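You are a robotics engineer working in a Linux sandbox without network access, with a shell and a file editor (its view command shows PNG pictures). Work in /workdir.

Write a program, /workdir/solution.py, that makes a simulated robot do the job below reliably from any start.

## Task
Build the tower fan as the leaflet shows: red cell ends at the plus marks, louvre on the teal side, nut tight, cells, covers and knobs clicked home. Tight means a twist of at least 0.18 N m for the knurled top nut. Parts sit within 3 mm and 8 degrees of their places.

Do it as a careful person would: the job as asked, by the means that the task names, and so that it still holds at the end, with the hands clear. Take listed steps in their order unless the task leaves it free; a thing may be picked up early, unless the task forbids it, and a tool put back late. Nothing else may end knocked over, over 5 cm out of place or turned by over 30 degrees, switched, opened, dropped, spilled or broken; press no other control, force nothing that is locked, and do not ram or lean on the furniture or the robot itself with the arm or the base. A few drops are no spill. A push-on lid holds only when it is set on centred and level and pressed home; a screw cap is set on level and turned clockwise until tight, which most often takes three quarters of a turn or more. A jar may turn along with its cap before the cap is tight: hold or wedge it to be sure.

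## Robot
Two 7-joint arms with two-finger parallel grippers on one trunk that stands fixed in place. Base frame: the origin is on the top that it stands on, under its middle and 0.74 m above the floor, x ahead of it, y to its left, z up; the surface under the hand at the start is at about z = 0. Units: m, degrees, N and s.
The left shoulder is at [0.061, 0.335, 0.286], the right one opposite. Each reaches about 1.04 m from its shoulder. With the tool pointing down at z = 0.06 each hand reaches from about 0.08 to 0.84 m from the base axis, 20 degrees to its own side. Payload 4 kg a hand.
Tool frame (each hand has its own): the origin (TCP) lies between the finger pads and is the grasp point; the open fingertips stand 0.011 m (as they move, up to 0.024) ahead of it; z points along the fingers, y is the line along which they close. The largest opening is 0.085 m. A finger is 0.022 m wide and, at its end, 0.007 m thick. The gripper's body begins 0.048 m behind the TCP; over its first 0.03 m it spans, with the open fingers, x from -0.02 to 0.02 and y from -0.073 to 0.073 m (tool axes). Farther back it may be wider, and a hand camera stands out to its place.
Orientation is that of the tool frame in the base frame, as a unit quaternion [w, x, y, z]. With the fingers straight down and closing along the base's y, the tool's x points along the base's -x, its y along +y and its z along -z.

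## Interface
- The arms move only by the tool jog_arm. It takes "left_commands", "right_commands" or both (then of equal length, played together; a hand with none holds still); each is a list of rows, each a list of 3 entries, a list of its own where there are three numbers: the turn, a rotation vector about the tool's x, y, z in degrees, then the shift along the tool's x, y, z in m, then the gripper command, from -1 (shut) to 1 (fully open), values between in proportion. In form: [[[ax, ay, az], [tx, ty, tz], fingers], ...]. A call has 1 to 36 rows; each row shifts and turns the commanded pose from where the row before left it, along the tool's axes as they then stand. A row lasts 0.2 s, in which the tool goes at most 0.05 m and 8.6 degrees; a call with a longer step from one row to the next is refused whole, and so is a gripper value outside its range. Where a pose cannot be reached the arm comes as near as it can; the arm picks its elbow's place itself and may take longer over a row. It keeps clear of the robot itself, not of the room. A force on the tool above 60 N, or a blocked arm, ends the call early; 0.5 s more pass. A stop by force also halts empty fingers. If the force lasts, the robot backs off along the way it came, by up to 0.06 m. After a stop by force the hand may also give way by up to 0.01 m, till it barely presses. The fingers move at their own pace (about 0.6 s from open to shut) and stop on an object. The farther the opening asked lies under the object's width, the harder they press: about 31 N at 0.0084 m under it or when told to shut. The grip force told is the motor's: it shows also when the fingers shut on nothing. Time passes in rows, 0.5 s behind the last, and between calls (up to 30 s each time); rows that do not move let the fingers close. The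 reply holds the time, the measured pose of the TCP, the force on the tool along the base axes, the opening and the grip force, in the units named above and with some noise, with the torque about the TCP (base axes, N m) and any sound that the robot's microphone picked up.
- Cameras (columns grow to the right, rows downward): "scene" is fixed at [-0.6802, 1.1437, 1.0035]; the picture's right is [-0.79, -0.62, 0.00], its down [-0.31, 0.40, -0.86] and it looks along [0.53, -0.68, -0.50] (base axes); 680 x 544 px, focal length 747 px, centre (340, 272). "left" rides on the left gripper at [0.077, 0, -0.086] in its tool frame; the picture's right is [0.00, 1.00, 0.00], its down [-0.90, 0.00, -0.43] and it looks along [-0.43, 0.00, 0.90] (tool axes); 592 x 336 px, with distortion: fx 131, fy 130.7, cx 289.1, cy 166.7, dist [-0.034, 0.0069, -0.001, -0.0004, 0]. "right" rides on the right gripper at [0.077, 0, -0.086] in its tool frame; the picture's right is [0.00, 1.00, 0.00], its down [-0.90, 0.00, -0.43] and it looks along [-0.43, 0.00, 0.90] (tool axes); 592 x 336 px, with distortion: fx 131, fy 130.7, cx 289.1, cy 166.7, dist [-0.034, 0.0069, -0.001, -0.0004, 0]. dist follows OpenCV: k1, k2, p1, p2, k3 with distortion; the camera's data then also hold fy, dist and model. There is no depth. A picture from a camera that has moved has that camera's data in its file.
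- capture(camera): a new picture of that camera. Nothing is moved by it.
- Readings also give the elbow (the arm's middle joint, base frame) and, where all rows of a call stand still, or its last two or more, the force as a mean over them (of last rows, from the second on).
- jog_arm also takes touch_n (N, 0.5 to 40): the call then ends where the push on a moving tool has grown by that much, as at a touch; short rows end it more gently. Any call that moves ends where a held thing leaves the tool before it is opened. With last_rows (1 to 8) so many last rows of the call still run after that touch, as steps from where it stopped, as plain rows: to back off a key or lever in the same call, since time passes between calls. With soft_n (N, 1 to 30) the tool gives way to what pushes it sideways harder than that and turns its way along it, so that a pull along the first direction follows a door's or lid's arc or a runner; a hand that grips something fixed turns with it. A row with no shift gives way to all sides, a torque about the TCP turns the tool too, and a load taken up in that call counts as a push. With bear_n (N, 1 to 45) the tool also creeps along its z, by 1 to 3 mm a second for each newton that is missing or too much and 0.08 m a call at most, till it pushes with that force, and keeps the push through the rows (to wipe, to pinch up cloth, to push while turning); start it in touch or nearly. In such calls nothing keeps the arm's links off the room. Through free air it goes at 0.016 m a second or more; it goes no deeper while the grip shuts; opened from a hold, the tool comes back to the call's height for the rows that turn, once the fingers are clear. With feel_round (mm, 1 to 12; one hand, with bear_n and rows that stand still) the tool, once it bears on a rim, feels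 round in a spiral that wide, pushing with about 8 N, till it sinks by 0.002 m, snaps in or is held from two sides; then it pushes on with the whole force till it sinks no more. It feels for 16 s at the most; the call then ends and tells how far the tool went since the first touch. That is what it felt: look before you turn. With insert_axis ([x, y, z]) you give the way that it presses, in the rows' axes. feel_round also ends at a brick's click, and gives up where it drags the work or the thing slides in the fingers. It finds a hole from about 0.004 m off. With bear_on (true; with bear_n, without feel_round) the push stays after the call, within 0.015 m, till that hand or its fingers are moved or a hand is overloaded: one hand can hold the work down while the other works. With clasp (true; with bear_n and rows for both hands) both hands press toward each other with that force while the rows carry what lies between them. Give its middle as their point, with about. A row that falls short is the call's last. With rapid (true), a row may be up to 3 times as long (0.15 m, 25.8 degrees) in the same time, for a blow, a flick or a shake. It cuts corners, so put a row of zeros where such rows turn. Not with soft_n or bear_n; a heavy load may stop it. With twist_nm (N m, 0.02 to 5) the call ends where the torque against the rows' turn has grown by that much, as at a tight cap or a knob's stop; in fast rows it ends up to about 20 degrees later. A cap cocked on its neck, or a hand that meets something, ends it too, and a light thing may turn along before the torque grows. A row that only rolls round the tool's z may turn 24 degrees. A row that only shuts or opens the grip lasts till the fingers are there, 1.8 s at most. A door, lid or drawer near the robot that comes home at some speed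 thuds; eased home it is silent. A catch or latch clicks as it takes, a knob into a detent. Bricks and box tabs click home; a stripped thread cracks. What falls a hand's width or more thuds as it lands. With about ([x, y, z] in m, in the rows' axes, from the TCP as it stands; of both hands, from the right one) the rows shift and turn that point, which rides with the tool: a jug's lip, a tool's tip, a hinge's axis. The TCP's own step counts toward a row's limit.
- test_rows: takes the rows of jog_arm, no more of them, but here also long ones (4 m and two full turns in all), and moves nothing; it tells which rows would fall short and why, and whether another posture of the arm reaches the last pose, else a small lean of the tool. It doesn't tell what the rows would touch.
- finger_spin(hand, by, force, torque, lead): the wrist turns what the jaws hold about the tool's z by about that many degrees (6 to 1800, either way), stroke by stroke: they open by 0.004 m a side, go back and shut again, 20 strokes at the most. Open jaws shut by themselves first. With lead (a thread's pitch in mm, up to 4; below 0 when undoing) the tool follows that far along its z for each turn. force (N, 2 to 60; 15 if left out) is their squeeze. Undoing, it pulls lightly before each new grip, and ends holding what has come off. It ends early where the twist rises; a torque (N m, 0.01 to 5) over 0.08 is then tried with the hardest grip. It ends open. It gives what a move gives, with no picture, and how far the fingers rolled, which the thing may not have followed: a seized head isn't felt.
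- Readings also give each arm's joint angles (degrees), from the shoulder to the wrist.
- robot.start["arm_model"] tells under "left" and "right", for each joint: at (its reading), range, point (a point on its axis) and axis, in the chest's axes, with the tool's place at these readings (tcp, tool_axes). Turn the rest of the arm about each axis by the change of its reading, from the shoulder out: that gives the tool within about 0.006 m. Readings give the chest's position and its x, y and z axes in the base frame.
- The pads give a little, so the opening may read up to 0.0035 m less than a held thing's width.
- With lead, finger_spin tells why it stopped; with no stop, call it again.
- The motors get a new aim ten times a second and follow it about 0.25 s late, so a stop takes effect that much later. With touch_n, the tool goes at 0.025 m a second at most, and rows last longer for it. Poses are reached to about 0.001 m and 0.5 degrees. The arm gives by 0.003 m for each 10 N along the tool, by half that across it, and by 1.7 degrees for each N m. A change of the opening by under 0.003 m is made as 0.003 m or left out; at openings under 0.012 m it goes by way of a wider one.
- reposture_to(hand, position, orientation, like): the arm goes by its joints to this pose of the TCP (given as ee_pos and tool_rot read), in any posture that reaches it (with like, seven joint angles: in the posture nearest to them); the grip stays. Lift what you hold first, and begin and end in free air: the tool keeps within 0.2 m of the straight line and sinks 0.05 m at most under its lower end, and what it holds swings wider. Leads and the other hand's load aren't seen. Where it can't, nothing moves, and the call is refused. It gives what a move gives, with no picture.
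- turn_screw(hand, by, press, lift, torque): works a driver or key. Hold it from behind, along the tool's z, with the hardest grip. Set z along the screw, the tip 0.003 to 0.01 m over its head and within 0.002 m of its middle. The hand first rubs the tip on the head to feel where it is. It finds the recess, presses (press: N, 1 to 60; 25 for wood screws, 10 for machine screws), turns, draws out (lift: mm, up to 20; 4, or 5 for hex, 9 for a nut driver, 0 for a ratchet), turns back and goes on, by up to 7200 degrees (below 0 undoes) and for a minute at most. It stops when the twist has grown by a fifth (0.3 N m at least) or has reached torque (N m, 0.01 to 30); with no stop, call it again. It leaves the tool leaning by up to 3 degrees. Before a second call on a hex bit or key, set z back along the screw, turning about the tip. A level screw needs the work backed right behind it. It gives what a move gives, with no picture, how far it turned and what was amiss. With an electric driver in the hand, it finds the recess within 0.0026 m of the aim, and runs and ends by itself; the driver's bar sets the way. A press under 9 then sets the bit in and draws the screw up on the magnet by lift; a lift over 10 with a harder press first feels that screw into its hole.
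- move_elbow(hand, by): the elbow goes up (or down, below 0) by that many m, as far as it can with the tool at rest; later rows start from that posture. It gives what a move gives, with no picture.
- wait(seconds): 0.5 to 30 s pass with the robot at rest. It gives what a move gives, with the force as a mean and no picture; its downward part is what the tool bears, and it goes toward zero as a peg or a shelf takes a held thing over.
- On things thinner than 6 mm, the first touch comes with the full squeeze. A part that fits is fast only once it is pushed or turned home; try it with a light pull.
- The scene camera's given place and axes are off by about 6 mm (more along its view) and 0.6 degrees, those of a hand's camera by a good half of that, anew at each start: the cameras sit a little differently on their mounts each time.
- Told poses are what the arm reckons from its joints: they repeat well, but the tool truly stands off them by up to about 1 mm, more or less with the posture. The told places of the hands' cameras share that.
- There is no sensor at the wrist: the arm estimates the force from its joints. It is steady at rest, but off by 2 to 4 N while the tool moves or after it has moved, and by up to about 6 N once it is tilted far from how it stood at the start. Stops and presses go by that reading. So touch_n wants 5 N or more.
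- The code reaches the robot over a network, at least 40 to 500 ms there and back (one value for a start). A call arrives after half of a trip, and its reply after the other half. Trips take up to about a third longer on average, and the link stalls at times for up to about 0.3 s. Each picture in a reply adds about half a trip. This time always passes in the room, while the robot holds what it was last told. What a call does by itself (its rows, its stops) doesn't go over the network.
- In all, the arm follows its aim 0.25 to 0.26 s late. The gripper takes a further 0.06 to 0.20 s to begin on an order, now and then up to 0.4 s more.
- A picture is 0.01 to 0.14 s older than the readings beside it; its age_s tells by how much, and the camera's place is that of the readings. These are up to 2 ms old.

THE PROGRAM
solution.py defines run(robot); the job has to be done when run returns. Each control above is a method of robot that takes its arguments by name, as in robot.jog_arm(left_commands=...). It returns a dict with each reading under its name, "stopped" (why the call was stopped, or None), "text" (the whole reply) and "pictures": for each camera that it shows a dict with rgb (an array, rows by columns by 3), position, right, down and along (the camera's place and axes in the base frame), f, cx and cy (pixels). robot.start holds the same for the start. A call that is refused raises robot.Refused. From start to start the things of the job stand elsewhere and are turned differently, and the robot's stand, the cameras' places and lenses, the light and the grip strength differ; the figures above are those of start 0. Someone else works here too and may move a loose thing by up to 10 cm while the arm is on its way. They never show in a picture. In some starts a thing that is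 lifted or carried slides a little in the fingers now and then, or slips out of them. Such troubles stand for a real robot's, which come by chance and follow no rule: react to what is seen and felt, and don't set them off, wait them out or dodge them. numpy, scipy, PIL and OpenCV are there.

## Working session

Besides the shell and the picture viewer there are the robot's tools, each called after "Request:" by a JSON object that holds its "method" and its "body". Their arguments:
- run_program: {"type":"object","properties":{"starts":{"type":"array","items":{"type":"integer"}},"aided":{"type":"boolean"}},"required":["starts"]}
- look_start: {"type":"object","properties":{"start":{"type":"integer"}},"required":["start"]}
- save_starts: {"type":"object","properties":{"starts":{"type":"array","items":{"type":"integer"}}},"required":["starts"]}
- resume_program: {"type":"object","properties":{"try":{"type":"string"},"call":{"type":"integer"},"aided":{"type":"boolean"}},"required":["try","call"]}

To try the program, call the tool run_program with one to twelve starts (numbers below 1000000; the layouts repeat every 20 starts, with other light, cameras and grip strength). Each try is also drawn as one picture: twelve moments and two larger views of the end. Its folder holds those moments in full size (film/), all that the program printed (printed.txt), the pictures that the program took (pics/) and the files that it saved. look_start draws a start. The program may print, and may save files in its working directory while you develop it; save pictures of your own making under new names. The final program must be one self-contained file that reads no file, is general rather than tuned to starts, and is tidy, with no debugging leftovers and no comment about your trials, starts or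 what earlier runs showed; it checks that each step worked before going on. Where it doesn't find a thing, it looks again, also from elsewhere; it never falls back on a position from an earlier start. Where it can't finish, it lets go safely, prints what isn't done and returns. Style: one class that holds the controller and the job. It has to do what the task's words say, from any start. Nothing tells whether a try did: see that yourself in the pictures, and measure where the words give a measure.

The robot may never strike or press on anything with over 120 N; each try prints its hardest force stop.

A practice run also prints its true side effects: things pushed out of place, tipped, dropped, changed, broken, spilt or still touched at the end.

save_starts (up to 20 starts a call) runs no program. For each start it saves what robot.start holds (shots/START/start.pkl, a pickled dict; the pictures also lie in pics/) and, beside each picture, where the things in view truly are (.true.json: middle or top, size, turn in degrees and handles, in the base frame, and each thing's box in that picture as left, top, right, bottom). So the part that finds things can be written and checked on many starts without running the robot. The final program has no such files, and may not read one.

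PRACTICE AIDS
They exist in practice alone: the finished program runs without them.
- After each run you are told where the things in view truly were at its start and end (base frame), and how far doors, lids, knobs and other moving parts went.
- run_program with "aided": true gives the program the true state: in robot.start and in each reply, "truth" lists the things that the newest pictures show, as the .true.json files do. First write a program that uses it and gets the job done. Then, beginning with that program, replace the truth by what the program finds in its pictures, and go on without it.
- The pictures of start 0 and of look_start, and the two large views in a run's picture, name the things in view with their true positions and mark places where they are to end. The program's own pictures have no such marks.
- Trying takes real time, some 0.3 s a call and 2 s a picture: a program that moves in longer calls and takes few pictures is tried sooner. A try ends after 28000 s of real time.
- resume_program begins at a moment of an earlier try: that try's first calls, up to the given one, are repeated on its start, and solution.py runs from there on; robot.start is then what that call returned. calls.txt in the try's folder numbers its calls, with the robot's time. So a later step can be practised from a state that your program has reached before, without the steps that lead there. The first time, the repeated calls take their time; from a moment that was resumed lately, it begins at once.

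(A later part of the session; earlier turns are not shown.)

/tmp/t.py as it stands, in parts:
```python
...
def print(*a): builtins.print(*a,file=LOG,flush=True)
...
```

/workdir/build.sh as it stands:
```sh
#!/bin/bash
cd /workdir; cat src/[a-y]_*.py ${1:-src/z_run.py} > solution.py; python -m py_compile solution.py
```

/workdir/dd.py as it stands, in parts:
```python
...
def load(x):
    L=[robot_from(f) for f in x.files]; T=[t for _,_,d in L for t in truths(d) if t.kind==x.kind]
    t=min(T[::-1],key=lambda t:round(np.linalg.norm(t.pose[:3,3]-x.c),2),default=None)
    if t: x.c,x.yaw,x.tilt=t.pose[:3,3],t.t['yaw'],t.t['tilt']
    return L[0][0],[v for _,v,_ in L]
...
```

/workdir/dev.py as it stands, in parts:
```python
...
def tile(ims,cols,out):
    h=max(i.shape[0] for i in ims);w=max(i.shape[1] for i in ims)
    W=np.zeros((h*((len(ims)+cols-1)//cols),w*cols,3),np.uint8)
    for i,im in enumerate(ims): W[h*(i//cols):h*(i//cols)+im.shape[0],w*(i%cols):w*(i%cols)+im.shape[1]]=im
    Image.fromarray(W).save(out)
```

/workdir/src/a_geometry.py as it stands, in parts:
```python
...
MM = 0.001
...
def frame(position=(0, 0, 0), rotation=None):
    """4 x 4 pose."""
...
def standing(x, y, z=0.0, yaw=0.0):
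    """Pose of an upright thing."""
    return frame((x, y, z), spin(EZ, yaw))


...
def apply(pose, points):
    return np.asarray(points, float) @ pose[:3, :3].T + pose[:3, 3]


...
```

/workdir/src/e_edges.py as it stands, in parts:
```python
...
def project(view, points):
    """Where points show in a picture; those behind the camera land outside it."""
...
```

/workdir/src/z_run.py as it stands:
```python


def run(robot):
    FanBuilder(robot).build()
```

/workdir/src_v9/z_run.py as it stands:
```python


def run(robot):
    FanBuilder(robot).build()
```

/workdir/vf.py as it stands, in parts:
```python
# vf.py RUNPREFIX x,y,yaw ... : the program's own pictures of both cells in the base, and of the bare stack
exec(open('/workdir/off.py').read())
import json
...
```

View /workdir/v/a.png

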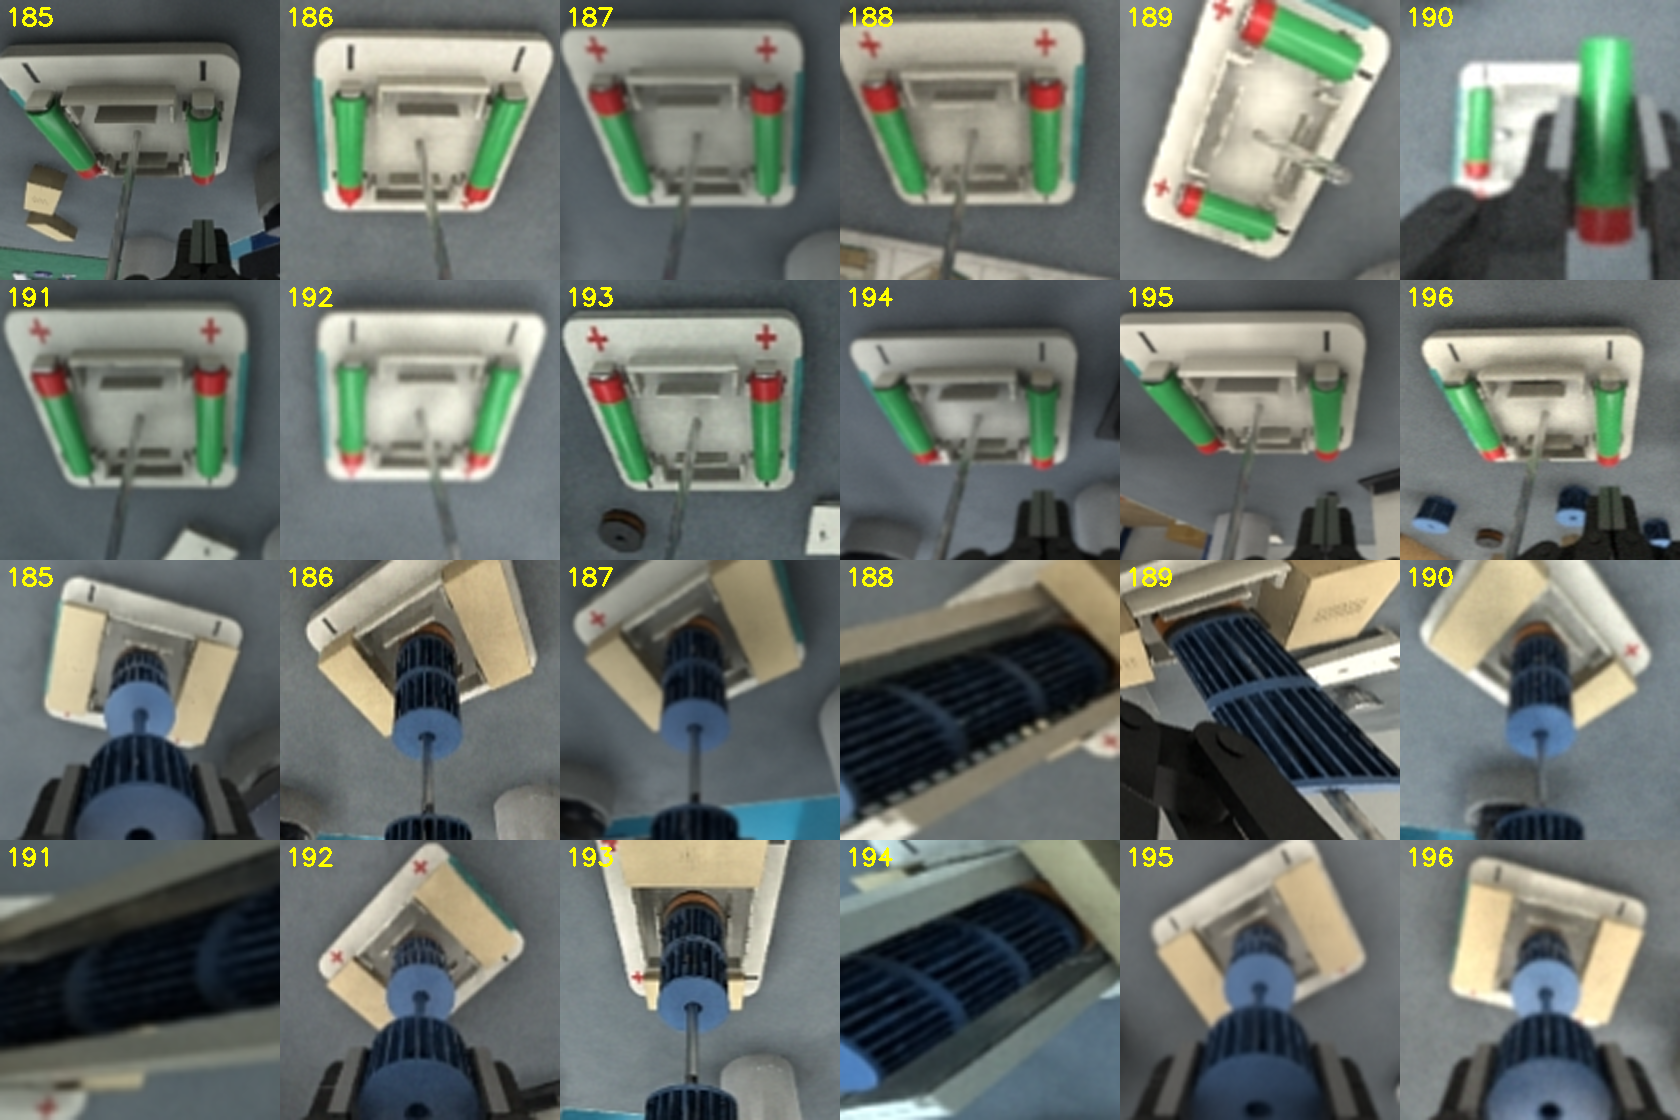

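```bash
cd /workdir && cat runs/033_start196/printed.txt; grep -n "finger_spin" runs/033_start196/calls.txt; python - <<'E'
import glob,json,re
L=open('/workdir/runs/033_start196/calls.txt').read().splitlines()
i=[k for k,l in enumerate(L) if 'finger_spin' in l][0]
print('\n'.join(L[i-22:i+22]))
fs=sorted(glob.glob('/workdir/runs/033_start196/pics/*.json'))
for f in fs[-42:]: print(f[-16:], json.load(open(f))['position'])
E
```

```text
nut: the base is not where it was
492:492 978.1 s finger_spin
560:560 1164.4 s finger_spin
562:562 1197.4 s finger_spin
564:564 1230.5 s finger_spin
566:566 1263.9 s finger_spin
568:568 1297.2 s finger_spin
570:570 1312.8 s finger_spin
572:572 1328.7 s finger_spin
574:574 1341.3 s finger_spin
470 926.3 s jog_arm
471 927.6 s jog_arm
472 928.9 s jog_arm
473 930.3 s jog_arm
474 930.5 s capture
475 933.1 s jog_arm
476 934.7 s jog_arm
477 934.8 s capture
478 935.9 s jog_arm
479 938.6 s jog_arm
480 940.0 s jog_arm
481 941.5 s jog_arm
482 943.1 s jog_arm
483 945.0 s jog_arm
484 946.3 s jog_arm
485 946.4 s capture
486 947.5 s jog_arm
487 949.6 s jog_arm
488 949.7 s capture
489 951.1 s jog_arm
490 952.3 s jog_arm
491 953.7 s jog_arm
492 978.1 s finger_spin
493 979.4 s jog_arm
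494 980.6 s jog_arm
495 981.8 s jog_arm
496 989.9 s jog_arm
497 991.7 s jog_arm
498 995.5 s jog_arm
499 997.2 s jog_arm
500 997.3 s capture
501 999.6 s jog_arm
502 1001.7 s jog_arm
503 1005.5 s jog_arm
504 1010.5 s reposture_to
505 1011.5 s jog_arm
506 1011.6 s capture
507 1016.8 s reposture_to
508 1017.6 s jog_arm
509 1017.7 s capture
510 1025.2 s reposture_to
511 1026.1 s jog_arm
512 1026.2 s capture
513 1029.3 s jog_arm
s/400_right.json [0.1856, -0.1668, 0.3028]
s/410_right.json [0.3907, -0.4805, 0.2512]
s/418_right.json [0.2906, -0.0823, 0.3878]
s/421_right.json [0.2922, -0.0834, 0.3408]
s/432_right.json [0.2421, -0.1343, 0.3012]
s/440_right.json [0.4363, -0.5007, 0.2498]
s/449_right.json [0.2466, -0.0796, 0.3872]
s/452_right.json [0.2469, -0.0799, 0.3406]
s/462_right.json [0.2185, -0.0007, 0.2694]
cs/474_left.json [0.3253, -0.2896, 0.1529]
cs/482_left.json [0.1874, -0.1526, 0.2912]
cs/485_left.json [0.186, -0.154, 0.265]
cs/495_left.json [0.1652, -0.1541, 0.2942]
cs/506_left.json [-0.1063, -0.2476, 0.122]
cs/522_left.json [0.3365, -0.0659, 0.1389]
cs/525_left.json [0.3949, -0.0141, 0.1656]
cs/533_left.json [0.2052, -0.1539, 0.3049]
cs/536_left.json [0.2054, -0.1548, 0.2796]
s/549_right.json [0.215, -0.006, 0.3067]
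cs/555_left.json [0.3641, 0.1329, 0.3786]
cs/558_left.json [0.1791, 0.1475, 0.344]
cs/561_left.json [0.3384, 0.3964, 0.3779]
cs/565_left.json [0.1844, 0.611, 0.3665]
cs/568_left.json [-0.0927, 0.6284, 0.3665]
cs/572_left.json [-0.0795, 0.1877, 0.3661]
cs/576_left.json [0.3055, 0.1971, 0.3669]
s/580_right.json [0.3542, -0.1444, 0.3784]
s/583_right.json [0.2361, -0.1137, 0.3422]
s/588_right.json [0.379, -0.4023, 0.3773]
s/593_right.json [0.1873, -0.6467, 0.3648]
s/597_right.json [-0.0957, -0.615, 0.3657]
s/601_right.json [-0.1082, -0.2173, 0.3648]
s/605_right.json [0.3208, -0.2224, 0.3653]
s/608_right.json [0.2551, -0.0125, 0.3083]
s/633_right.json [0.411, -0.6241, 0.1416]
s/644_right.json [0.2294, 0.0509, 0.2824]
s/647_right.json [0.2302, 0.0517, 0.2522]
s/657_right.json [0.2824, -0.0578, 0.3085]
cs/667_left.json [0.2464, -0.3016, 0.1222]
cs/677_left.json [0.1706, -0.2024, 0.2626]
cs/680_left.json [0.1694, -0.2034, 0.2309]
cs/694_left.json [0.2692, -0.1144, 0.3088]
```

```bash
cd /workdir && export OMP_NUM_THREADS=1 OPENBLAS_NUM_THREADS=1 && cat > sq.py <<'E'
# sq.py RUN x,y,yaw pics... : pictures with the base's outline at a fixed pose
exec(open('/workdir/off.py').read())
import json
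run=glob.glob('runs/'+sys.argv[1]+'*')[0]; x,y,yaw=eval(sys.argv[2]); base=standing(x,y,0,yaw); A=[]
for n in sys.argv[3:]:
    f=glob.glob(f'{run}/pics/{n}_*.json')[0]
    j=json.load(open(f)); v=SimpleNamespace(pose=frame(j['position'],np.column_stack([j[k] for k in ('right','down','along')])),lens=(j['f'],j['fy'],j['cx'],j['cy'],*j['dist']))
    im=cv2.resize(np.array(Image.open(f[:-4]+'png').convert('RGB')),None,fx=2,fy=2,interpolation=cv2.INTER_CUBIC)
    q=project(v,apply(base,np.array([(54,66,14),(54,-66,14),(-54,-66,14),(-54,66,14)])*MM))*2+.5
    cv2.polylines(im,[q.round().astype(np.int32)],True,(255,0,255),1)
    c=cv2.getRectSubPix(im,(380,380),tuple(map(float,project(v,apply(base,[[0,0,.08]]))[0]*2)))
    cv2.putText(c,n,(5,25),0,.8,(255,255,0),2); A.append(c)
tile(A,4,'v/a.png')
E
python sq.py 033_start196 .19,-.077,86 400 432 462 485 495 533 536 549 583 608 647 694
```

```text
(no output)
```

View /workdir/v/a.png

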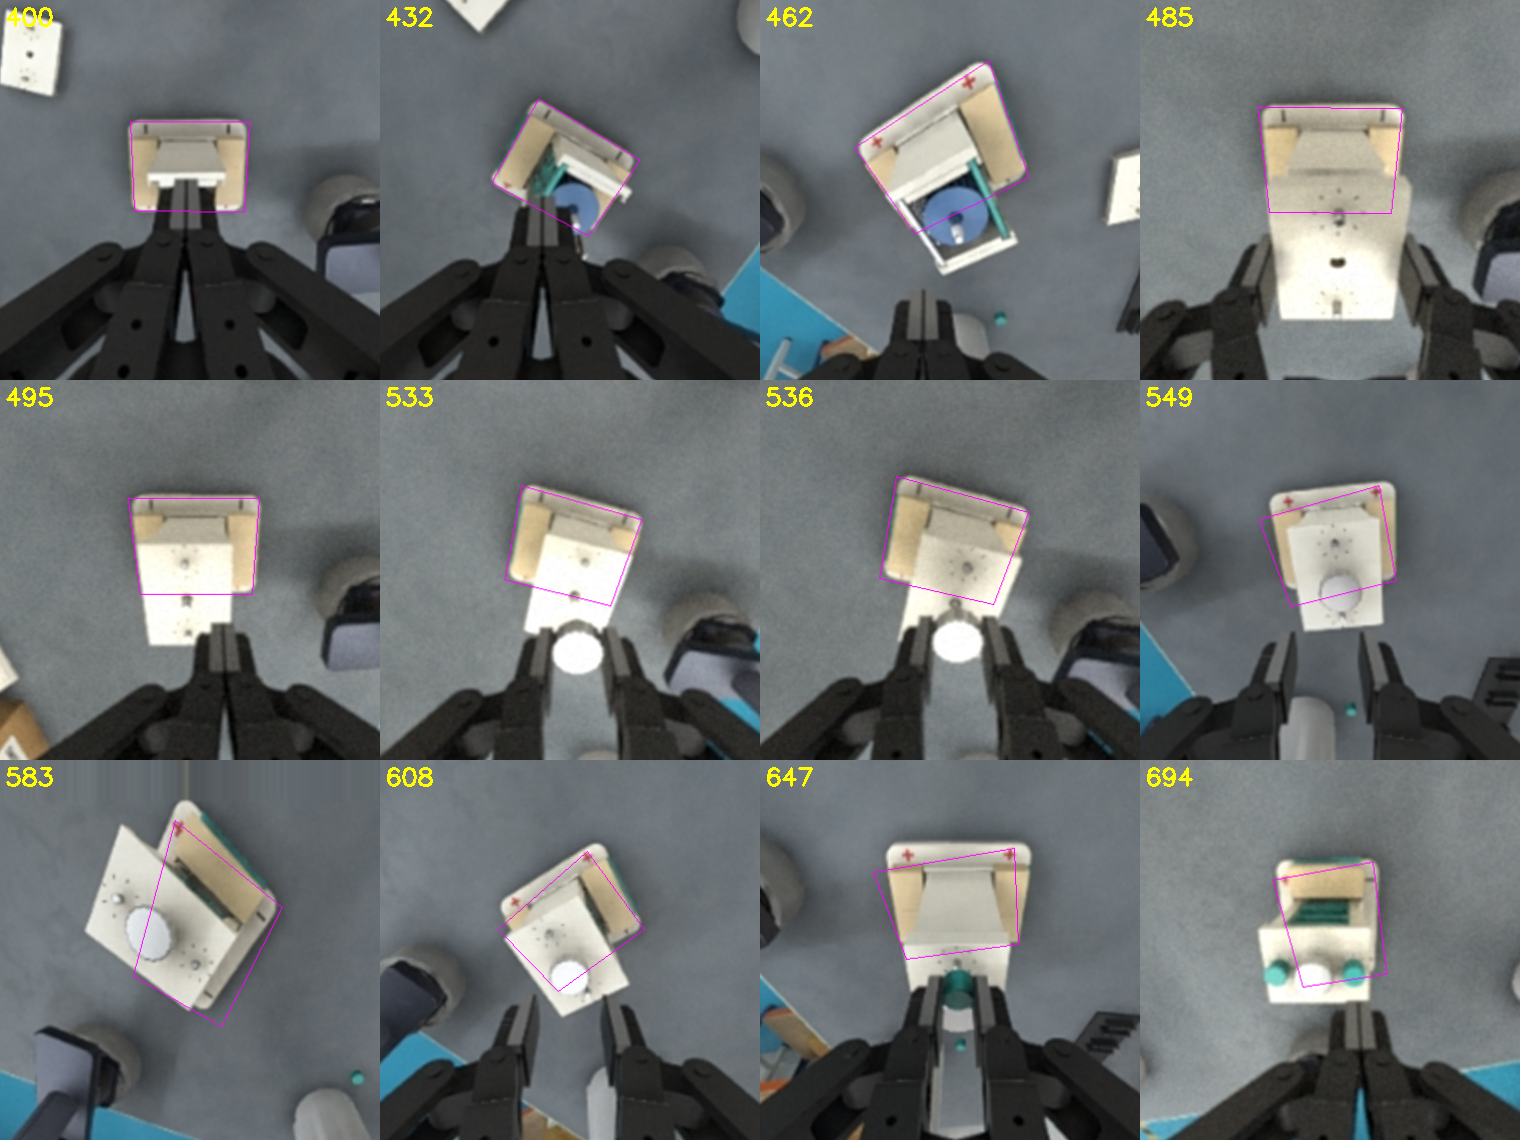

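```bash
cd /workdir && cp solution.py final_033.py && cat > solution.py <<'E'
def run(robot):
    print(robot.start["text"][:1500])
E
```

```text
(no output)
```

Request:
{"method": "resume_program", "body": {"try": "033_start196", "call": 492}}

```text
start 196: the program ran to its end; ended at 978 s after 0 calls; force stops 0; side effects: none; picture: runs/034_start196/film.png
truly, at the start (base frame, m): tower base middle [0.19, -0.077, 0.076], turned 86.0 degrees; ring motor middle [0.342, 0.161, 0.009], turned -9.0 degrees; top plate middle [0.347, -0.214, 0.011], turned 72.0 degrees; impeller drum middle [0.19, 0.056, 0.016], turned 38.0 degrees; impeller drum middle [0.367, 0.066, 0.016], turned -89.0 degrees; impeller drum middle [0.085, 0.147, 0.016], turned 177.0 degrees; grooved side middle [0.383, -0.336, 0.065], turned 68.0 degrees; grooved side middle [0.364, -0.383, 0.065], turned -112.0 degrees; slatted louvre middle [0.313, -0.449, 0.065], turned -112.0 degrees; intake mesh middle [0.358, -0.468, 0.065], turned -112.0 degrees; knurled top nut middle [-0.031, -0.326, 0.01], turned -33.0 degrees; tower cell middle [0.198, 0.131, 0.009], turned -15.0 degrees; cell cover middle [0.201, 0.208, 0.011], turned 121.0 degrees; fluted knob middle [0.137, -0.33, 0.007], turned -130.0 degrees; tower cell middle [0.315, -0.019, 0.009], turned 103.0 degrees; cell cover middle [0.371, 0.291, 0.011], turned -97.0 degrees
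truly, at the end (base frame, m): tower base middle [0.2, -0.068, 0.076], turned 77.0 degrees; ring motor middle [0.2, -0.068, 0.023], turned -68.0 degrees; top plate middle [0.2, -0.069, 0.137], turned 77.0 degrees; impeller drum middle [0.2, -0.069, 0.048], turned 39.0 degrees; impeller drum middle [0.2, -0.068, 0.112], turned -130.0 degrees; grooved side middle [0.207, -0.04, 0.073], turned 77.0 degrees; grooved side middle [0.194, -0.097, 0.073], turned -103.0 degrees; slatted louvre middle [0.222, -0.073, 0.073], turned -103.0 degrees; intake mesh middle [0.178, -0.063, 0.073], turned -103.0 degrees; knurled top nut middle [0.2, -0.068, 0.155], turned 104.0 degrees; tower cell middle [0.156, -0.058, 0.023], turned 77.0 degrees; cell cover middle [0.245, -0.079, 0.025], turned -103.0 degrees; fluted knob middle [0.137, -0.33, 0.007], turned -130.0 degrees; tower cell middle [0.245, -0.079, 0.023], turned 77.0 degrees; cell cover middle [0.155, -0.058, 0.025], turned 77.0 degrees; fluted knob middle [0.363, -0.54, 0.007], turned -122.0 degrees
clock: 978.1
left_ee_pos: [0.1992, -0.0617, 0.1813]
left_tool_rot: [-0.008, 0.639, 0.769, 0.002]
left_contact_force: [-0.6, -1.0, 0.2]
left_mean force: [-1.95, -0.54, 0.09]
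left_torque: [0.21, -0.2, -0.28]
left_gripper_width: 0.0377
left_grasp_force: 0.0
left_joint angles: [28.1, 41.9, -69.7, 101.0, 41.6, 68.7, 149.4]
left_elbow: [0.3088, 0.208, 0.603]
right_ee_pos: [0.3301, -0.5001, 0.4]
right_tool_rot: [-0.002, 0.966, -0.258, 0.001]
right_contact_force: [1.6, 0.3, -0.5]
right_mean force: [1.62, 0.39, -0.5]
right_torque: [-0.1, 0.33, 0.02]
right_gripper_width: 0.0
right_grasp_force: 22.4
right_joint angles: [-7.2, -0.1, 25.7, 89.5, -0.2, 90.5, 2.9]
right_elbow: [0.0611, -0.3361, 0.7071]
chest position: [-0.0001, -0.0001, 0.2859]
chest axes: [[1.0, 0.0, 0.0], [0.0, 1.0, 0.0], [0.0, 0.0, 1.0]]
fingers rolled: 360.0
strokes: 3
```

Request:
{"method": "resume_program", "body": {"try": "033_start196", "call": 491}}

```text
start 196: the program ran to its end; ended at 954 s after 0 calls; force stops 0; side effects: tf nut is still touched; picture: runs/035_start196/film.png
truly, at the start (base frame, m): tower base middle [0.19, -0.077, 0.076], turned 86.0 degrees; ring motor middle [0.342, 0.161, 0.009], turned -9.0 degrees; top plate middle [0.347, -0.214, 0.011], turned 72.0 degrees; impeller drum middle [0.19, 0.056, 0.016], turned 38.0 degrees; impeller drum middle [0.367, 0.066, 0.016], turned -89.0 degrees; impeller drum middle [0.085, 0.147, 0.016], turned 177.0 degrees; grooved side middle [0.383, -0.336, 0.065], turned 68.0 degrees; grooved side middle [0.364, -0.383, 0.065], turned -112.0 degrees; slatted louvre middle [0.313, -0.449, 0.065], turned -112.0 degrees; intake mesh middle [0.358, -0.468, 0.065], turned -112.0 degrees; knurled top nut middle [-0.031, -0.326, 0.01], turned -33.0 degrees; tower cell middle [0.198, 0.131, 0.009], turned -15.0 degrees; cell cover middle [0.201, 0.208, 0.011], turned 121.0 degrees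; fluted knob middle [0.137, -0.33, 0.007], turned -130.0 degrees; tower cell middle [0.315, -0.019, 0.009], turned 103.0 degrees; cell cover middle [0.371, 0.291, 0.011], turned -97.0 degrees
truly, at the end (base frame, m): tower base middle [0.19, -0.077, 0.076], turned 86.0 degrees; ring motor middle [0.19, -0.077, 0.023], turned -59.0 degrees; top plate middle [0.19, -0.077, 0.137], turned 86.0 degrees; impeller drum middle [0.19, -0.077, 0.048], turned 49.0 degrees; impeller drum middle [0.19, -0.077, 0.112], turned -122.0 degrees; grooved side middle [0.192, -0.048, 0.073], turned 86.0 degrees; grooved side middle [0.188, -0.106, 0.073], turned -94.0 degrees; slatted louvre middle [0.213, -0.078, 0.073], turned -94.0 degrees; intake mesh middle [0.168, -0.075, 0.073], turned -94.0 degrees; knurled top nut middle [0.19, -0.077, 0.156], turned 68.0 degrees; tower cell middle [0.144, -0.074, 0.023], turned 86.0 degrees; cell cover middle [0.236, -0.08, 0.025], turned -94.0 degrees; fluted knob middle [0.137, -0.33, 0.007], turned -130.0 degrees; tower cell middle [0.236, -0.08, 0.023], turned 87.0 degrees; cell cover middle [0.144, -0.074, 0.025], turned 86.0 degrees; fluted knob middle [0.363, -0.54, 0.007], turned -122.0 degrees
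clock: 953.7
left_ee_pos: [0.1901, -0.0778, 0.18]
left_tool_rot: [-0.001, 0.771, -0.637, 0.001]
left_contact_force: [-2.9, 0.4, 3.0]
left_torque: [-0.09, -0.36, -0.06]
left_gripper_width: 0.0252
left_grasp_force: 43.0
left_joint angles: [61.9, 25.0, -14.4, 100.7, 7.4, 55.3, 0.0]
left_elbow: [0.1479, 0.1769, 0.668]
right_ee_pos: [0.3299, -0.5, 0.3999]
right_tool_rot: [-0.002, 0.966, -0.258, 0.0]
right_contact_force: [1.6, 0.4, -0.5]
right_torque: [-0.1, 0.34, 0.01]
right_gripper_width: 0.0
right_grasp_force: 22.1
right_joint angles: [-7.1, -0.1, 25.7, 89.5, -0.2, 90.5, 2.9]
right_elbow: [0.0609, -0.3359, 0.7071]
left joints allow a turn about the tool's z of: [230.0, -220.0]
chest position: [-0.0001, -0.0001, 0.2859]
chest axes: [[1.0, 0.0, 0.0], [0.0, 1.0, 0.0], [0.0, 0.0, 1.0]]
```

```bash
cd /workdir && ./build.sh && cmp solution.py final_033.py; python - <<'E'
import glob,re,numpy as np
for f in sorted(glob.glob('/workdir/runs/0[23]*/log.txt')):
    last=None; out=[]
    for l in open(f):
        m=re.match(r"\s*# (\d+) (\w+) \{.*?\} \[(.*?)\]",l)
        if not m: continue
        p=np.array(eval(m[3]))
        if m[2]=='finger_spin' and last is not None: out.append(round(float(np.linalg.norm((p-last)[:2])),1))
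        last=p
    if out and max(out)>1.5: print(f[14:26],out)
E
cat src/d_planning.py | sed -n 1,400p
```

```text
023_start130 [4.0, 1.3, 0.6, 1.4, 1.1, 0.4, 0.8, 0.8, 1.4]
023_start132 [0.5, 0.3, 0.4, 0.9, 0.3, 1.7, 1.3, 0.4]
023_start134 [1.6, 2.0, 0.7, 0.4, 0.7, 0.5, 0.3, 0.6]
023_start135 [12.0, 0.5, 0.6, 0.4, 0.9, 0.9, 0.3, 0.2]
027_start138 [0.3, 1.0, 0.3, 0.7, 1.6, 0.8, 0.4, 1.0]
027_start140 [0.6, 1.0, 0.5, 0.9, 2.3, 1.8, 1.7, 0.9]
027_start144 [7.5, 0.9, 1.0, 0.2, 0.5, 1.5, 0.6, 0.4, 0.4]
027_start145 [5.5, 0.1, 0.6, 0.1, 1.1, 0.7, 0.7, 1.1, 0.4]
027_start146 [0.2, 1.5, 2.0, 1.9, 1.2, 2.3, 1.7, 0.5]
027_start147 [1.7, 0.5, 0.2, 0.3, 0.2, 0.2, 0.1, 0.3]
028_start150 [2.4, 0.4, 0.8, 0.1, 0.9, 0.9, 0.1, 0.3]
028_start151 [0.9, 0.2, 0.3, 0.5, 0.9, 1.7, 0.9, 0.4]
028_start155 [0.2, 0.9, 1.1, 1.6, 1.8, 1.9, 1.3, 1.5]
028_start156 [0.3, 1.9, 0.7, 0.4, 0.9, 1.9, 0.7, 0.2]
028_start157 [1.7, 0.8, 0.4, 0.2, 0.4, 1.1, 1.3, 0.5]
028_start158 [0.4, 0.9, 0.4, 1.4, 0.9, 2.1, 1.4, 0.1]
031_start161 [1.8, 0.7, 0.2, 0.3, 0.5, 0.9, 1.0, 0.1]
031_start162 [3.3, 0.4, 0.4, 0.5, 0.5, 0.4, 0.2, 0.3]
031_start168 [0.6, 0.3, 1.6, 0.8, 2.0, 0.4, 0.1, 0.5]
031_start170 [0.7, 0.9, 0.6, 0.8, 0.4, 1.7, 0.7, 0.6]
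031_start171 [0.8, 1.0, 0.4, 1.4, 1.8, 0.3, 0.6, 0.1]
032_start182 [0.4, 0.6, 1.7, 1.1, 1.5, 1.8, 1.0, 0.7]


# ---------------------------------------------------------------- planning

Way = namedtuple("Way", "poses joints cost")
Plan = namedtuple("Plan", "hand part grip opening way cost")
JOINT_WEIGHTS = np.array([1.0, 1.0, 0.8, 0.8, 0.5, 0.5, 0.25])
SWIVELS = (0, -25, 25, -55, 55)
TIGHTEST = 1.0 * MM
HOVER = 0.045
CARRY_HEIGHT = 0.185
LEEWAY = 4 * MM  # over the table, from where a part is lowered by feel


def loosened(width):
    """The opening that lets go of a part."""
    return max(width + 6 * MM, 13 * MM)


def crowding(room):
    return 2 * (1 - room / 0.012).clip(0) ** 2


def best_way(arm, paths, beads, solids, near, bias=0.0):
    """The cheapest of some paths of tool poses (paths x poses x 4 x 4) with the posture at its start, or None."""
    if not len(paths):
        return None
    paths = np.array(paths)
    count, length = paths.shape[:2]
    room = clearance(solids, placed_beads(paths.reshape(-1, 4, 4), beads), beads[:, 3]).reshape(count, length).min(1)
    open_paths = np.flatnonzero(room > TIGHTEST)
    if not len(open_paths):
        return None
    index, joints = postures(arm, paths[open_paths, -1], SWIVELS)
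    index = open_paths[index]
    cost = (crowding(room) + bias)[index]
    margin, wrist = np.full(len(index), np.inf), np.full(len(index), np.inf)
    for k in reversed(range(length)):
        if not len(index):
            return None
        joints, reached = follow(arm, joints, paths[index, k], 3)
        margin = np.minimum(margin, limit_margin(arm, joints))
        wrist = np.minimum(wrist, np.minimum(np.abs(joints[:, 5]), joints[:, 3] - 0.2))
        keep = reached & (margin > np.radians(2)) & (wrist > np.radians(6))
        if k in (0, length - 1):
            free = arm_clearance(arm, joints[keep], solids, beads[-1:])
            cost[keep] += np.where(free > 4 * MM, 0.5 * crowding(free / 2.5), np.inf)
            keep &= np.isfinite(cost)
        index, joints, cost, margin, wrist = (a[keep] for a in (index, joints, cost, margin, wrist))
    if not len(index):
        return None
    cost += (1 - margin / np.radians(15)).clip(0) ** 2 + (1 - wrist / np.radians(25)).clip(0) ** 2
    cost += 0.12 * np.linalg.norm((joints - near) * JOINT_WEIGHTS, axis=1) + 0.3 * np.abs(joints[:, 2])
    cost += 4 * sum(np.abs(joints - posture).max(1) < 0.7 for posture in arm.shunned)
    best = np.argmin(cost)
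    return Way(paths[index[best]], joints[best], float(cost[best]))


def line(a, b, count):
    """Poses along a straight line, with both ends."""
    return np.array([blend(a, b, share) for share in np.linspace(0, 1, count)])


def way_down(at):
    """Poses that lead from afar to the hovering place over a tool pose, and from there straight down."""
    hover = raised(at, HOVER)
    return [shifted(hover, 0.04 * EZ - 0.03 * at[:3, 2]), hover, raised(at, HOVER / 2), at]


def sweep_is_free(arm, a, b, solids, beads, needed):
    """Whether the arm can swing straight from one posture to another."""
    joints = np.linspace(a, b, int(np.linalg.norm((b - a) * JOINT_WEIGHTS) / 0.03) + 3)
    tool = forward(arm, joints)[0][:, 7]
    along = unit(tool[-1] - tool[0])
    share = ((tool - tool[0]) @ along).clip(0, np.linalg.norm(tool[-1] - tool[0]))
    if np.linalg.norm(tool - tool[0] - np.outer(share, along), axis=1).max() > 0.15:
        return False
    if tool[:, 2].min() < min(tool[0, 2], tool[-1, 2]) - 0.035:
        return False
    return all(arm_clearance(arm, part, solids, beads).min() > needed for part in (joints[1::4], joints[1:-1]))


def tool_track(arm, a, b):
    """The tool's poses, a row apart, in a straight swing from one posture to another."""
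    fine = tool_poses(*forward(arm, np.linspace(a, b, 200))[::2])
    shift = np.linalg.norm(np.diff(fine[:, :3, 3], axis=0), axis=1)
    turn = np.linalg.norm(rotation_vector(fine[:-1, :3, :3].transpose(0, 2, 1) @ fine[1:, :3, :3]), axis=1)
    rows = np.r_[0, np.cumsum(np.maximum(shift / 0.04, np.degrees(turn) / 7))]
    return fine[np.searchsorted(rows, np.linspace(0, rows[-1], int(rows[-1]) + 2)[1:]).clip(0, 199)]


def can_trace(arm, joints, track, end, solids):
    """Whether the arm, moving its joints as little as it can, follows a track freely and ends near `end`."""
    trace = [joints]
    for pose in track:
        posture, reached = follow(arm, trace[-1][None], pose[None], 3)
        if not reached[0] or np.abs(posture[0] - trace[-1]).max() > 0.3:
            return False
        trace.append(posture[0])
    trace = np.array(trace)
    return (np.abs(trace[-1] - end).max() < np.radians(35) and limit_margin(arm, trace).min() > np.radians(4)
            and arm_clearance(arm, trace, solids, hand_beads(0)[-1:]).min() > 0.01)


def find_route(arm, start, goal, solids, beads, rng, direct):
    """Postures that lead from `start` to `goal` in free straight swings (in one only if `direct`), or None."""
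    ends = np.array([start, goal])
    room = np.minimum(arm_clearance(arm, ends, solids, beads), 0.022) - 2 * MM
    if direct and sweep_is_free(arm, start, goal, solids, beads, room.min()):
        return [goal]
    for spread in (0.06, 0.12, 0.2):
        seeds = start + rng.uniform(-0.15, 1.15, (120, 1)).clip(0, 1) * (goal - start)
        seeds += rng.normal(0, 2 * spread, seeds.shape)
        points, _, rotation = forward(arm, seeds)
        poses = tool_poses(points, rotation)
        poses[:, :2, 3] = (poses[:, :2, 3] + rng.normal(0, spread / 2, (120, 2))).clip((-0.2, -0.7), (0.45, 0.7))
        poses[:, 2, 3] = rng.uniform(0.16, 0.26 + spread, 120)
        nodes = follow(arm, seeds, poses, 4)[0]
        nodes = nodes[limit_margin(arm, nodes) > np.radians(5)]
        nodes = np.vstack([ends, nodes[arm_clearance(arm, nodes, solids, beads) > 0.025]])
        needed = np.r_[room, np.full(len(nodes) - 2, 0.02)]
        length = np.linalg.norm((nodes[:, None] - nodes) * JOINT_WEIGHTS, axis=2) + 0.5
        length[0, 1] = length[1, 0] = np.inf
        checked = set()
        for _ in range(150):
            before = dijkstra(length, indices=1, return_predecessors=True)[1]
            if before[0] < 0:
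                break
            path = [0]
            while path[-1] != 1:
                path.append(before[path[-1]])
            for i, j in zip(path, path[1:]):
                if (i, j) not in checked and not sweep_is_free(
                        arm, nodes[i], nodes[j], solids, beads, min(needed[i], needed[j])):
                    length[i, j] = length[j, i] = np.inf
                    break
                checked.add((i, j))
            else:
                return list(nodes[path[1:]])
    return None
```

```bash
cd /workdir && grep -n "MAST =" -A3 src/*.py; cat > solution.py <<'E'
def run(robot):
    def show(tag, r): print(tag, r["left_ee_pos"], r["left_joint angles"], r["left_elbow"], r["stopped"], r["clock"])
    show("start", robot.start)
    for k in range(8):
        show("fw", robot.jog_arm(left_commands=[[[0, 0, 7.5], [0, 0, 0], -1]] * 2))
    for k in range(8):
        show("bw", robot.jog_arm(left_commands=[[[0, 0, -7.5], [0, 0, 0], -1]] * 2))
    for k in range(2):
        show("FW", robot.jog_arm(left_commands=[[[0, 0, 24], [0, 0, 0], -1]] * 5))
        show("BW", robot.jog_arm(left_commands=[[[0, 0, -24], [0, 0, 0], -1]] * 5))
E
```

```text
src/b_shapes.py:72:MAST = [peg(112, (0, 100)), block((-115, 86), (-36, 36), (90, 135)), tube((0, 0, 0.12), (-0.15, 0, 0.75), 0.025),
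src/b_shapes.py-73-        block((-300, 0), (-130, 130), (700, 950))]
src/b_shapes.py-74-TABLE = block((-2000, 2000), (-2000, 2000), (-200, 0))
src/b_shapes.py-75-UNSEEN_ROOM = [TABLE, block((380, 900), (-900, 900), (0, 185)), block((530, 900), (-900, 900), (0, 275))]
```

Request:
{"method": "resume_program", "body": {"try": "033_start196", "call": 488}}

```text
start 196: the program ran to its end; ended at 976 s after 20 calls; force stops 0; side effects: tf nut is still touched; picture: runs/036_start196/film.png
truly, at the start (base frame, m): tower base middle [0.19, -0.077, 0.076], turned 86.0 degrees; ring motor middle [0.342, 0.161, 0.009], turned -9.0 degrees; top plate middle [0.347, -0.214, 0.011], turned 72.0 degrees; impeller drum middle [0.19, 0.056, 0.016], turned 38.0 degrees; impeller drum middle [0.367, 0.066, 0.016], turned -89.0 degrees; impeller drum middle [0.085, 0.147, 0.016], turned 177.0 degrees; grooved side middle [0.383, -0.336, 0.065], turned 68.0 degrees; grooved side middle [0.364, -0.383, 0.065], turned -112.0 degrees; slatted louvre middle [0.313, -0.449, 0.065], turned -112.0 degrees; intake mesh middle [0.358, -0.468, 0.065], turned -112.0 degrees; knurled top nut middle [-0.031, -0.326, 0.01], turned -33.0 degrees; tower cell middle [0.198, 0.131, 0.009], turned -15.0 degrees; cell cover middle [0.201, 0.208, 0.011], turned 121.0 degrees; fluted knob middle [0.137, -0.33, 0.007], turned -130.0 degrees; tower cell middle [0.315, -0.019, 0.009], turned 103.0 degrees; cell cover middle [0.371, 0.291, 0.011], turned -97.0 degrees
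truly, at the end (base frame, m): tower base middle [0.19, -0.077, 0.076], turned 86.0 degrees; top plate middle [0.19, -0.077, 0.137], turned 86.0 degrees; grooved side middle [0.192, -0.048, 0.073], turned 86.0 degrees; grooved side middle [0.189, -0.106, 0.073], turned -94.0 degrees; slatted louvre middle [0.213, -0.078, 0.073], turned -94.0 degrees; intake mesh middle [0.168, -0.075, 0.073], turned -94.0 degrees; knurled top nut middle [0.19, -0.077, 0.169], turned 68.0 degrees; cell cover middle [0.236, -0.08, 0.025], turned -94.0 degrees; fluted knob middle [0.137, -0.33, 0.007], turned -130.0 degrees; cell cover middle [0.144, -0.074, 0.025], turned 86.0 degrees; fluted knob middle [0.363, -0.54, 0.007], turned -122.0 degrees; tower fan leaflet middle [0.586, -0.099, 0.133], turned -86.0 degrees; slotted block middle [0.354, -0.406, 0.012], turned -112.0 degrees; carton of louvres middle [0.593, -0.425, 0.085], turned -89.0 degrees
start [0.1902, -0.0784, 0.1929] [61.8, 24.0, -14.5, 99.4, 7.0, 57.5, 0.3] [0.145, 0.1829, 0.6711] None 949.7
fw [0.1904, -0.0786, 0.1921] [59.3, 24.5, -18.2, 99.4, 9.0, 57.5, 13.3] [0.153, 0.1849, 0.6702] None 950.9
fw [0.1903, -0.0785, 0.1925] [56.7, 25.1, -21.9, 99.1, 10.9, 58.1, 26.4] [0.162, 0.1862, 0.668] None 951.9
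fw [0.1907, -0.0785, 0.1927] [54.1, 25.5, -25.7, 99.1, 13.0, 58.3, 39.2] [0.17, 0.188, 0.6669] None 952.9
fw [0.1905, -0.079, 0.1928] [51.5, 26.5, -29.6, 98.6, 15.0, 59.1, 52.6] [0.1799, 0.189, 0.664] None 954.0
fw [0.1904, -0.0787, 0.1928] [49.0, 27.1, -33.6, 98.8, 17.3, 59.4, 65.5] [0.1889, 0.1919, 0.6621] None 955.0
fw [0.1908, -0.0787, 0.1921] [46.5, 28.4, -37.5, 98.4, 19.5, 60.3, 78.3] [0.1999, 0.192, 0.658] None 956.1
fw [0.1906, -0.0789, 0.1923] [44.2, 29.4, -41.5, 98.5, 22.1, 60.8, 90.9] [0.2099, 0.194, 0.6551] None 957.1
fw [0.1905, -0.0783, 0.193] [42.2, 30.1, -44.6, 98.5, 24.0, 61.4, 104.4] [0.2181, 0.196, 0.652] None 958.4
bw [0.1906, -0.0786, 0.1924] [44.5, 29.2, -40.7, 98.5, 21.5, 60.7, 91.5] [0.208, 0.1939, 0.655] None 959.4
bw [0.1906, -0.0788, 0.1932] [46.9, 28.0, -37.0, 98.6, 19.3, 60.0, 78.6] [0.1979, 0.1931, 0.659] None 960.4
bw [0.1902, -0.0788, 0.1927] [49.2, 27.3, -33.2, 98.6, 17.0, 59.5, 65.7] [0.189, 0.191, 0.661] None 961.5
bw [0.1906, -0.0787, 0.1932] [51.5, 26.3, -29.5, 98.9, 15.0, 58.8, 52.5] [0.179, 0.1901, 0.6638] None 962.5
bw [0.1902, -0.0786, 0.1926] [54.0, 25.8, -25.9, 98.9, 12.9, 58.6, 39.5] [0.171, 0.188, 0.6659] None 963.6
bw [0.1904, -0.0787, 0.1932] [56.4, 24.9, -22.4, 99.3, 11.2, 57.8, 26.3] [0.1618, 0.188, 0.6691] None 964.8
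bw [0.1904, -0.0788, 0.1932] [58.7, 24.5, -18.9, 99.2, 9.2, 57.7, 13.2] [0.1551, 0.185, 0.67] None 965.8
bw [0.19, -0.0781, 0.1925] [61.0, 24.1, -15.5, 99.5, 7.4, 57.4, 0.0] [0.1471, 0.184, 0.6711] None 966.9
FW [0.1899, -0.0779, 0.1929] [28.6, 61.9, -96.1, 98.5, 61.5, 91.3, 69.8] [0.3891, 0.1651, 0.4899] None 969.6
BW [0.1899, -0.0782, 0.1934] [62.3, 23.9, -14.2, 99.4, 7.1, 57.7, -0.1] [0.144, 0.1829, 0.6709] None 971.7
FW [0.1906, -0.0783, 0.1933] [28.5, 62.1, -96.3, 98.3, 61.6, 91.5, 69.9] [0.3899, 0.1648, 0.4879] None 973.7
BW [0.1902, -0.0775, 0.1933] [62.3, 23.7, -13.9, 99.7, 6.9, 57.4, -0.2] [0.1431, 0.1841, 0.6722] None 975.7
```

```bash
cd /workdir && ./build.sh && cmp solution.py final_033.py; ls -lt *.py | head -30; echo; head -50 lay.py; echo; head -60 pl.py; grep -n "WORKTOP =" -B1 -A2 src/*.py
```

```text
-rw-r--r-- 1 agent agent 112670 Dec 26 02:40 solution.py
-rw-r--r-- 1 agent agent 112670 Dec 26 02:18 final_033.py
-rw-r--r-- 1 agent agent    932 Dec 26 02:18 sq.py
-rw-r--r-- 1 agent agent   1720 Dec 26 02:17 vf.py
-rw-r--r-- 1 agent agent   1060 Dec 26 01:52 lv.py
-rw-r--r-- 1 agent agent    921 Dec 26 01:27 lint.py
-rw-r--r-- 1 agent agent    435 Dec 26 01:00 x8.py
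-rw-r--r-- 1 agent agent    368 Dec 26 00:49 x7.py
-rw-r--r-- 1 agent agent   1084 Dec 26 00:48 x6.py
-rw-r--r-- 1 agent agent    892 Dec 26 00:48 x5.py
-rw-r--r-- 1 agent agent    619 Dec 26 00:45 x4.py
-rw-r--r-- 1 agent agent    627 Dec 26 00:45 x3.py
-rw-r--r-- 1 agent agent    799 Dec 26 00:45 x2.py
-rw-r--r-- 1 agent agent   1207 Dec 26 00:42 x1.py
-rw-r--r-- 1 agent agent    875 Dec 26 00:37 w5.py
-rw-r--r-- 1 agent agent    940 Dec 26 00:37 w4.py
-rw-r--r-- 1 agent agent    574 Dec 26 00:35 w3.py
-rw-r--r-- 1 agent agent    913 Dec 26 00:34 w2.py
-rw-r--r-- 1 agent agent    191 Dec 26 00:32 w1.py
-rw-r--r-- 1 agent agent    859 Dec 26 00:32 h9.py
-rw-r--r-- 1 agent agent    694 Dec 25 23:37 q7.py
-rw-r--r-- 1 agent agent    407 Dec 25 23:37 h8.py
-rw-r--r-- 1 agent agent   1175 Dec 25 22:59 mkres.py
-rw-r--r-- 1 agent agent    846 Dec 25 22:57 q6.py
-rw-r--r-- 1 agent agent   1104 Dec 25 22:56 q5.py
-rw-r--r-- 1 agent agent    845 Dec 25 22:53 q4.py
-rw-r--r-- 1 agent agent    754 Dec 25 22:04 q3.py
-rw-r--r-- 1 agent agent    898 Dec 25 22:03 q2.py
-rw-r--r-- 1 agent agent    788 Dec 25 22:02 h7.py
-rw-r--r-- 1 agent agent    571 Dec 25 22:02 h6.py

import json,glob,numpy as np
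L={}
for s in range(20):
    seen=[]
    for c in ('scene','left','right'):
        for t in json.load(open(f'shots/{s}/pics/000_{c}.true.json'))['things']:
            if not any(u['name']==t['name'] and np.allclose(u['centre'],t['centre'],atol=2e-3) for u in seen): seen.append(t)
    L[s]=seen
if __name__=='__main__':
    ab={'tower base':'B','ring motor':'M','top plate':'P','impeller drum':'D','grooved side':'S','slatted louvre':'L','intake mesh':'I','knurled top nut':'N','tower cell':'C','cell cover':'V','fluted knob':'K'}
    for s in L:
        print(s,len(L[s]),' '.join(f"{ab[t['name']]}({t['centre'][0]*100:.0f},{t['centre'][1]*100:.0f}"+(f",{t['yaw']:.0f})" if ab[t['name']] in 'BS' else ')') for t in sorted(L[s],key=lambda t:ab.get(t['name'],'L')) if ab.get(t['name'],'L') not in 'LI'))

exec(open('/workdir/off.py').read())
# offline: plan every step from the state after the survey
for run in sys.argv[1:]:
    f=sorted(glob.glob(f'runs/{run}/cap*take_cell.pkl'))[0]; s,v,d=robot_from(f); t0=time.time(); out=[]
    print(run,'room',s.has_room(s.base.pose,3.5),s.has_room(s.base.pose,2),round(time.time()-t0,1))
    for st in STEPS:
        parts=[t for t in s.things if t.kind==st.kind and not t.step]; seat=raised(s.base.pose@st.seat,st.release)
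        pl=min(filter(None,(s.plan(p,[seat],KINDS[p.kind].grips) for p in parts)),key=lambda p:p.cost,default=None)
        part=pl.part if pl else parts[0]; s.seat(part,st.seat,st); pc=''
        if st.push:
            poses,costs=presses(st); paths=[way_down(at) for at in s.base.pose@poses]
            ws=[best_way(s.arms[h],paths,hand_beads(0),s.obstacles(h,part,resting=True),s.rests[h],costs) for h in HANDS]
            pc='/'+str(min([round(w.cost,1) for w in ws if w],default=None))
        out.append(f"{st.kind}:{pl and round(pl.cost,1)}{'n' if pl and pl.opening-pl.grip.width<0.009 else ''}{pc}")
    print('   ',' '.join(out),round(time.time()-t0))
src/f_finding.py-27-TABLE_GREY = 105
src/f_finding.py:28:WORKTOP = ((-0.18, 0.6), (-0.84, 0.66))
src/f_finding.py-29-OFF_THE_TABLE = [block((-9e5, -150), (-9e5, 9e5), (-9e5, 2))] + [
src/f_finding.py-30-    block((-9e5, 9e5), y, (-9e5, 2)) for y in ((-9e5, -810), (630, 9e5))]
```

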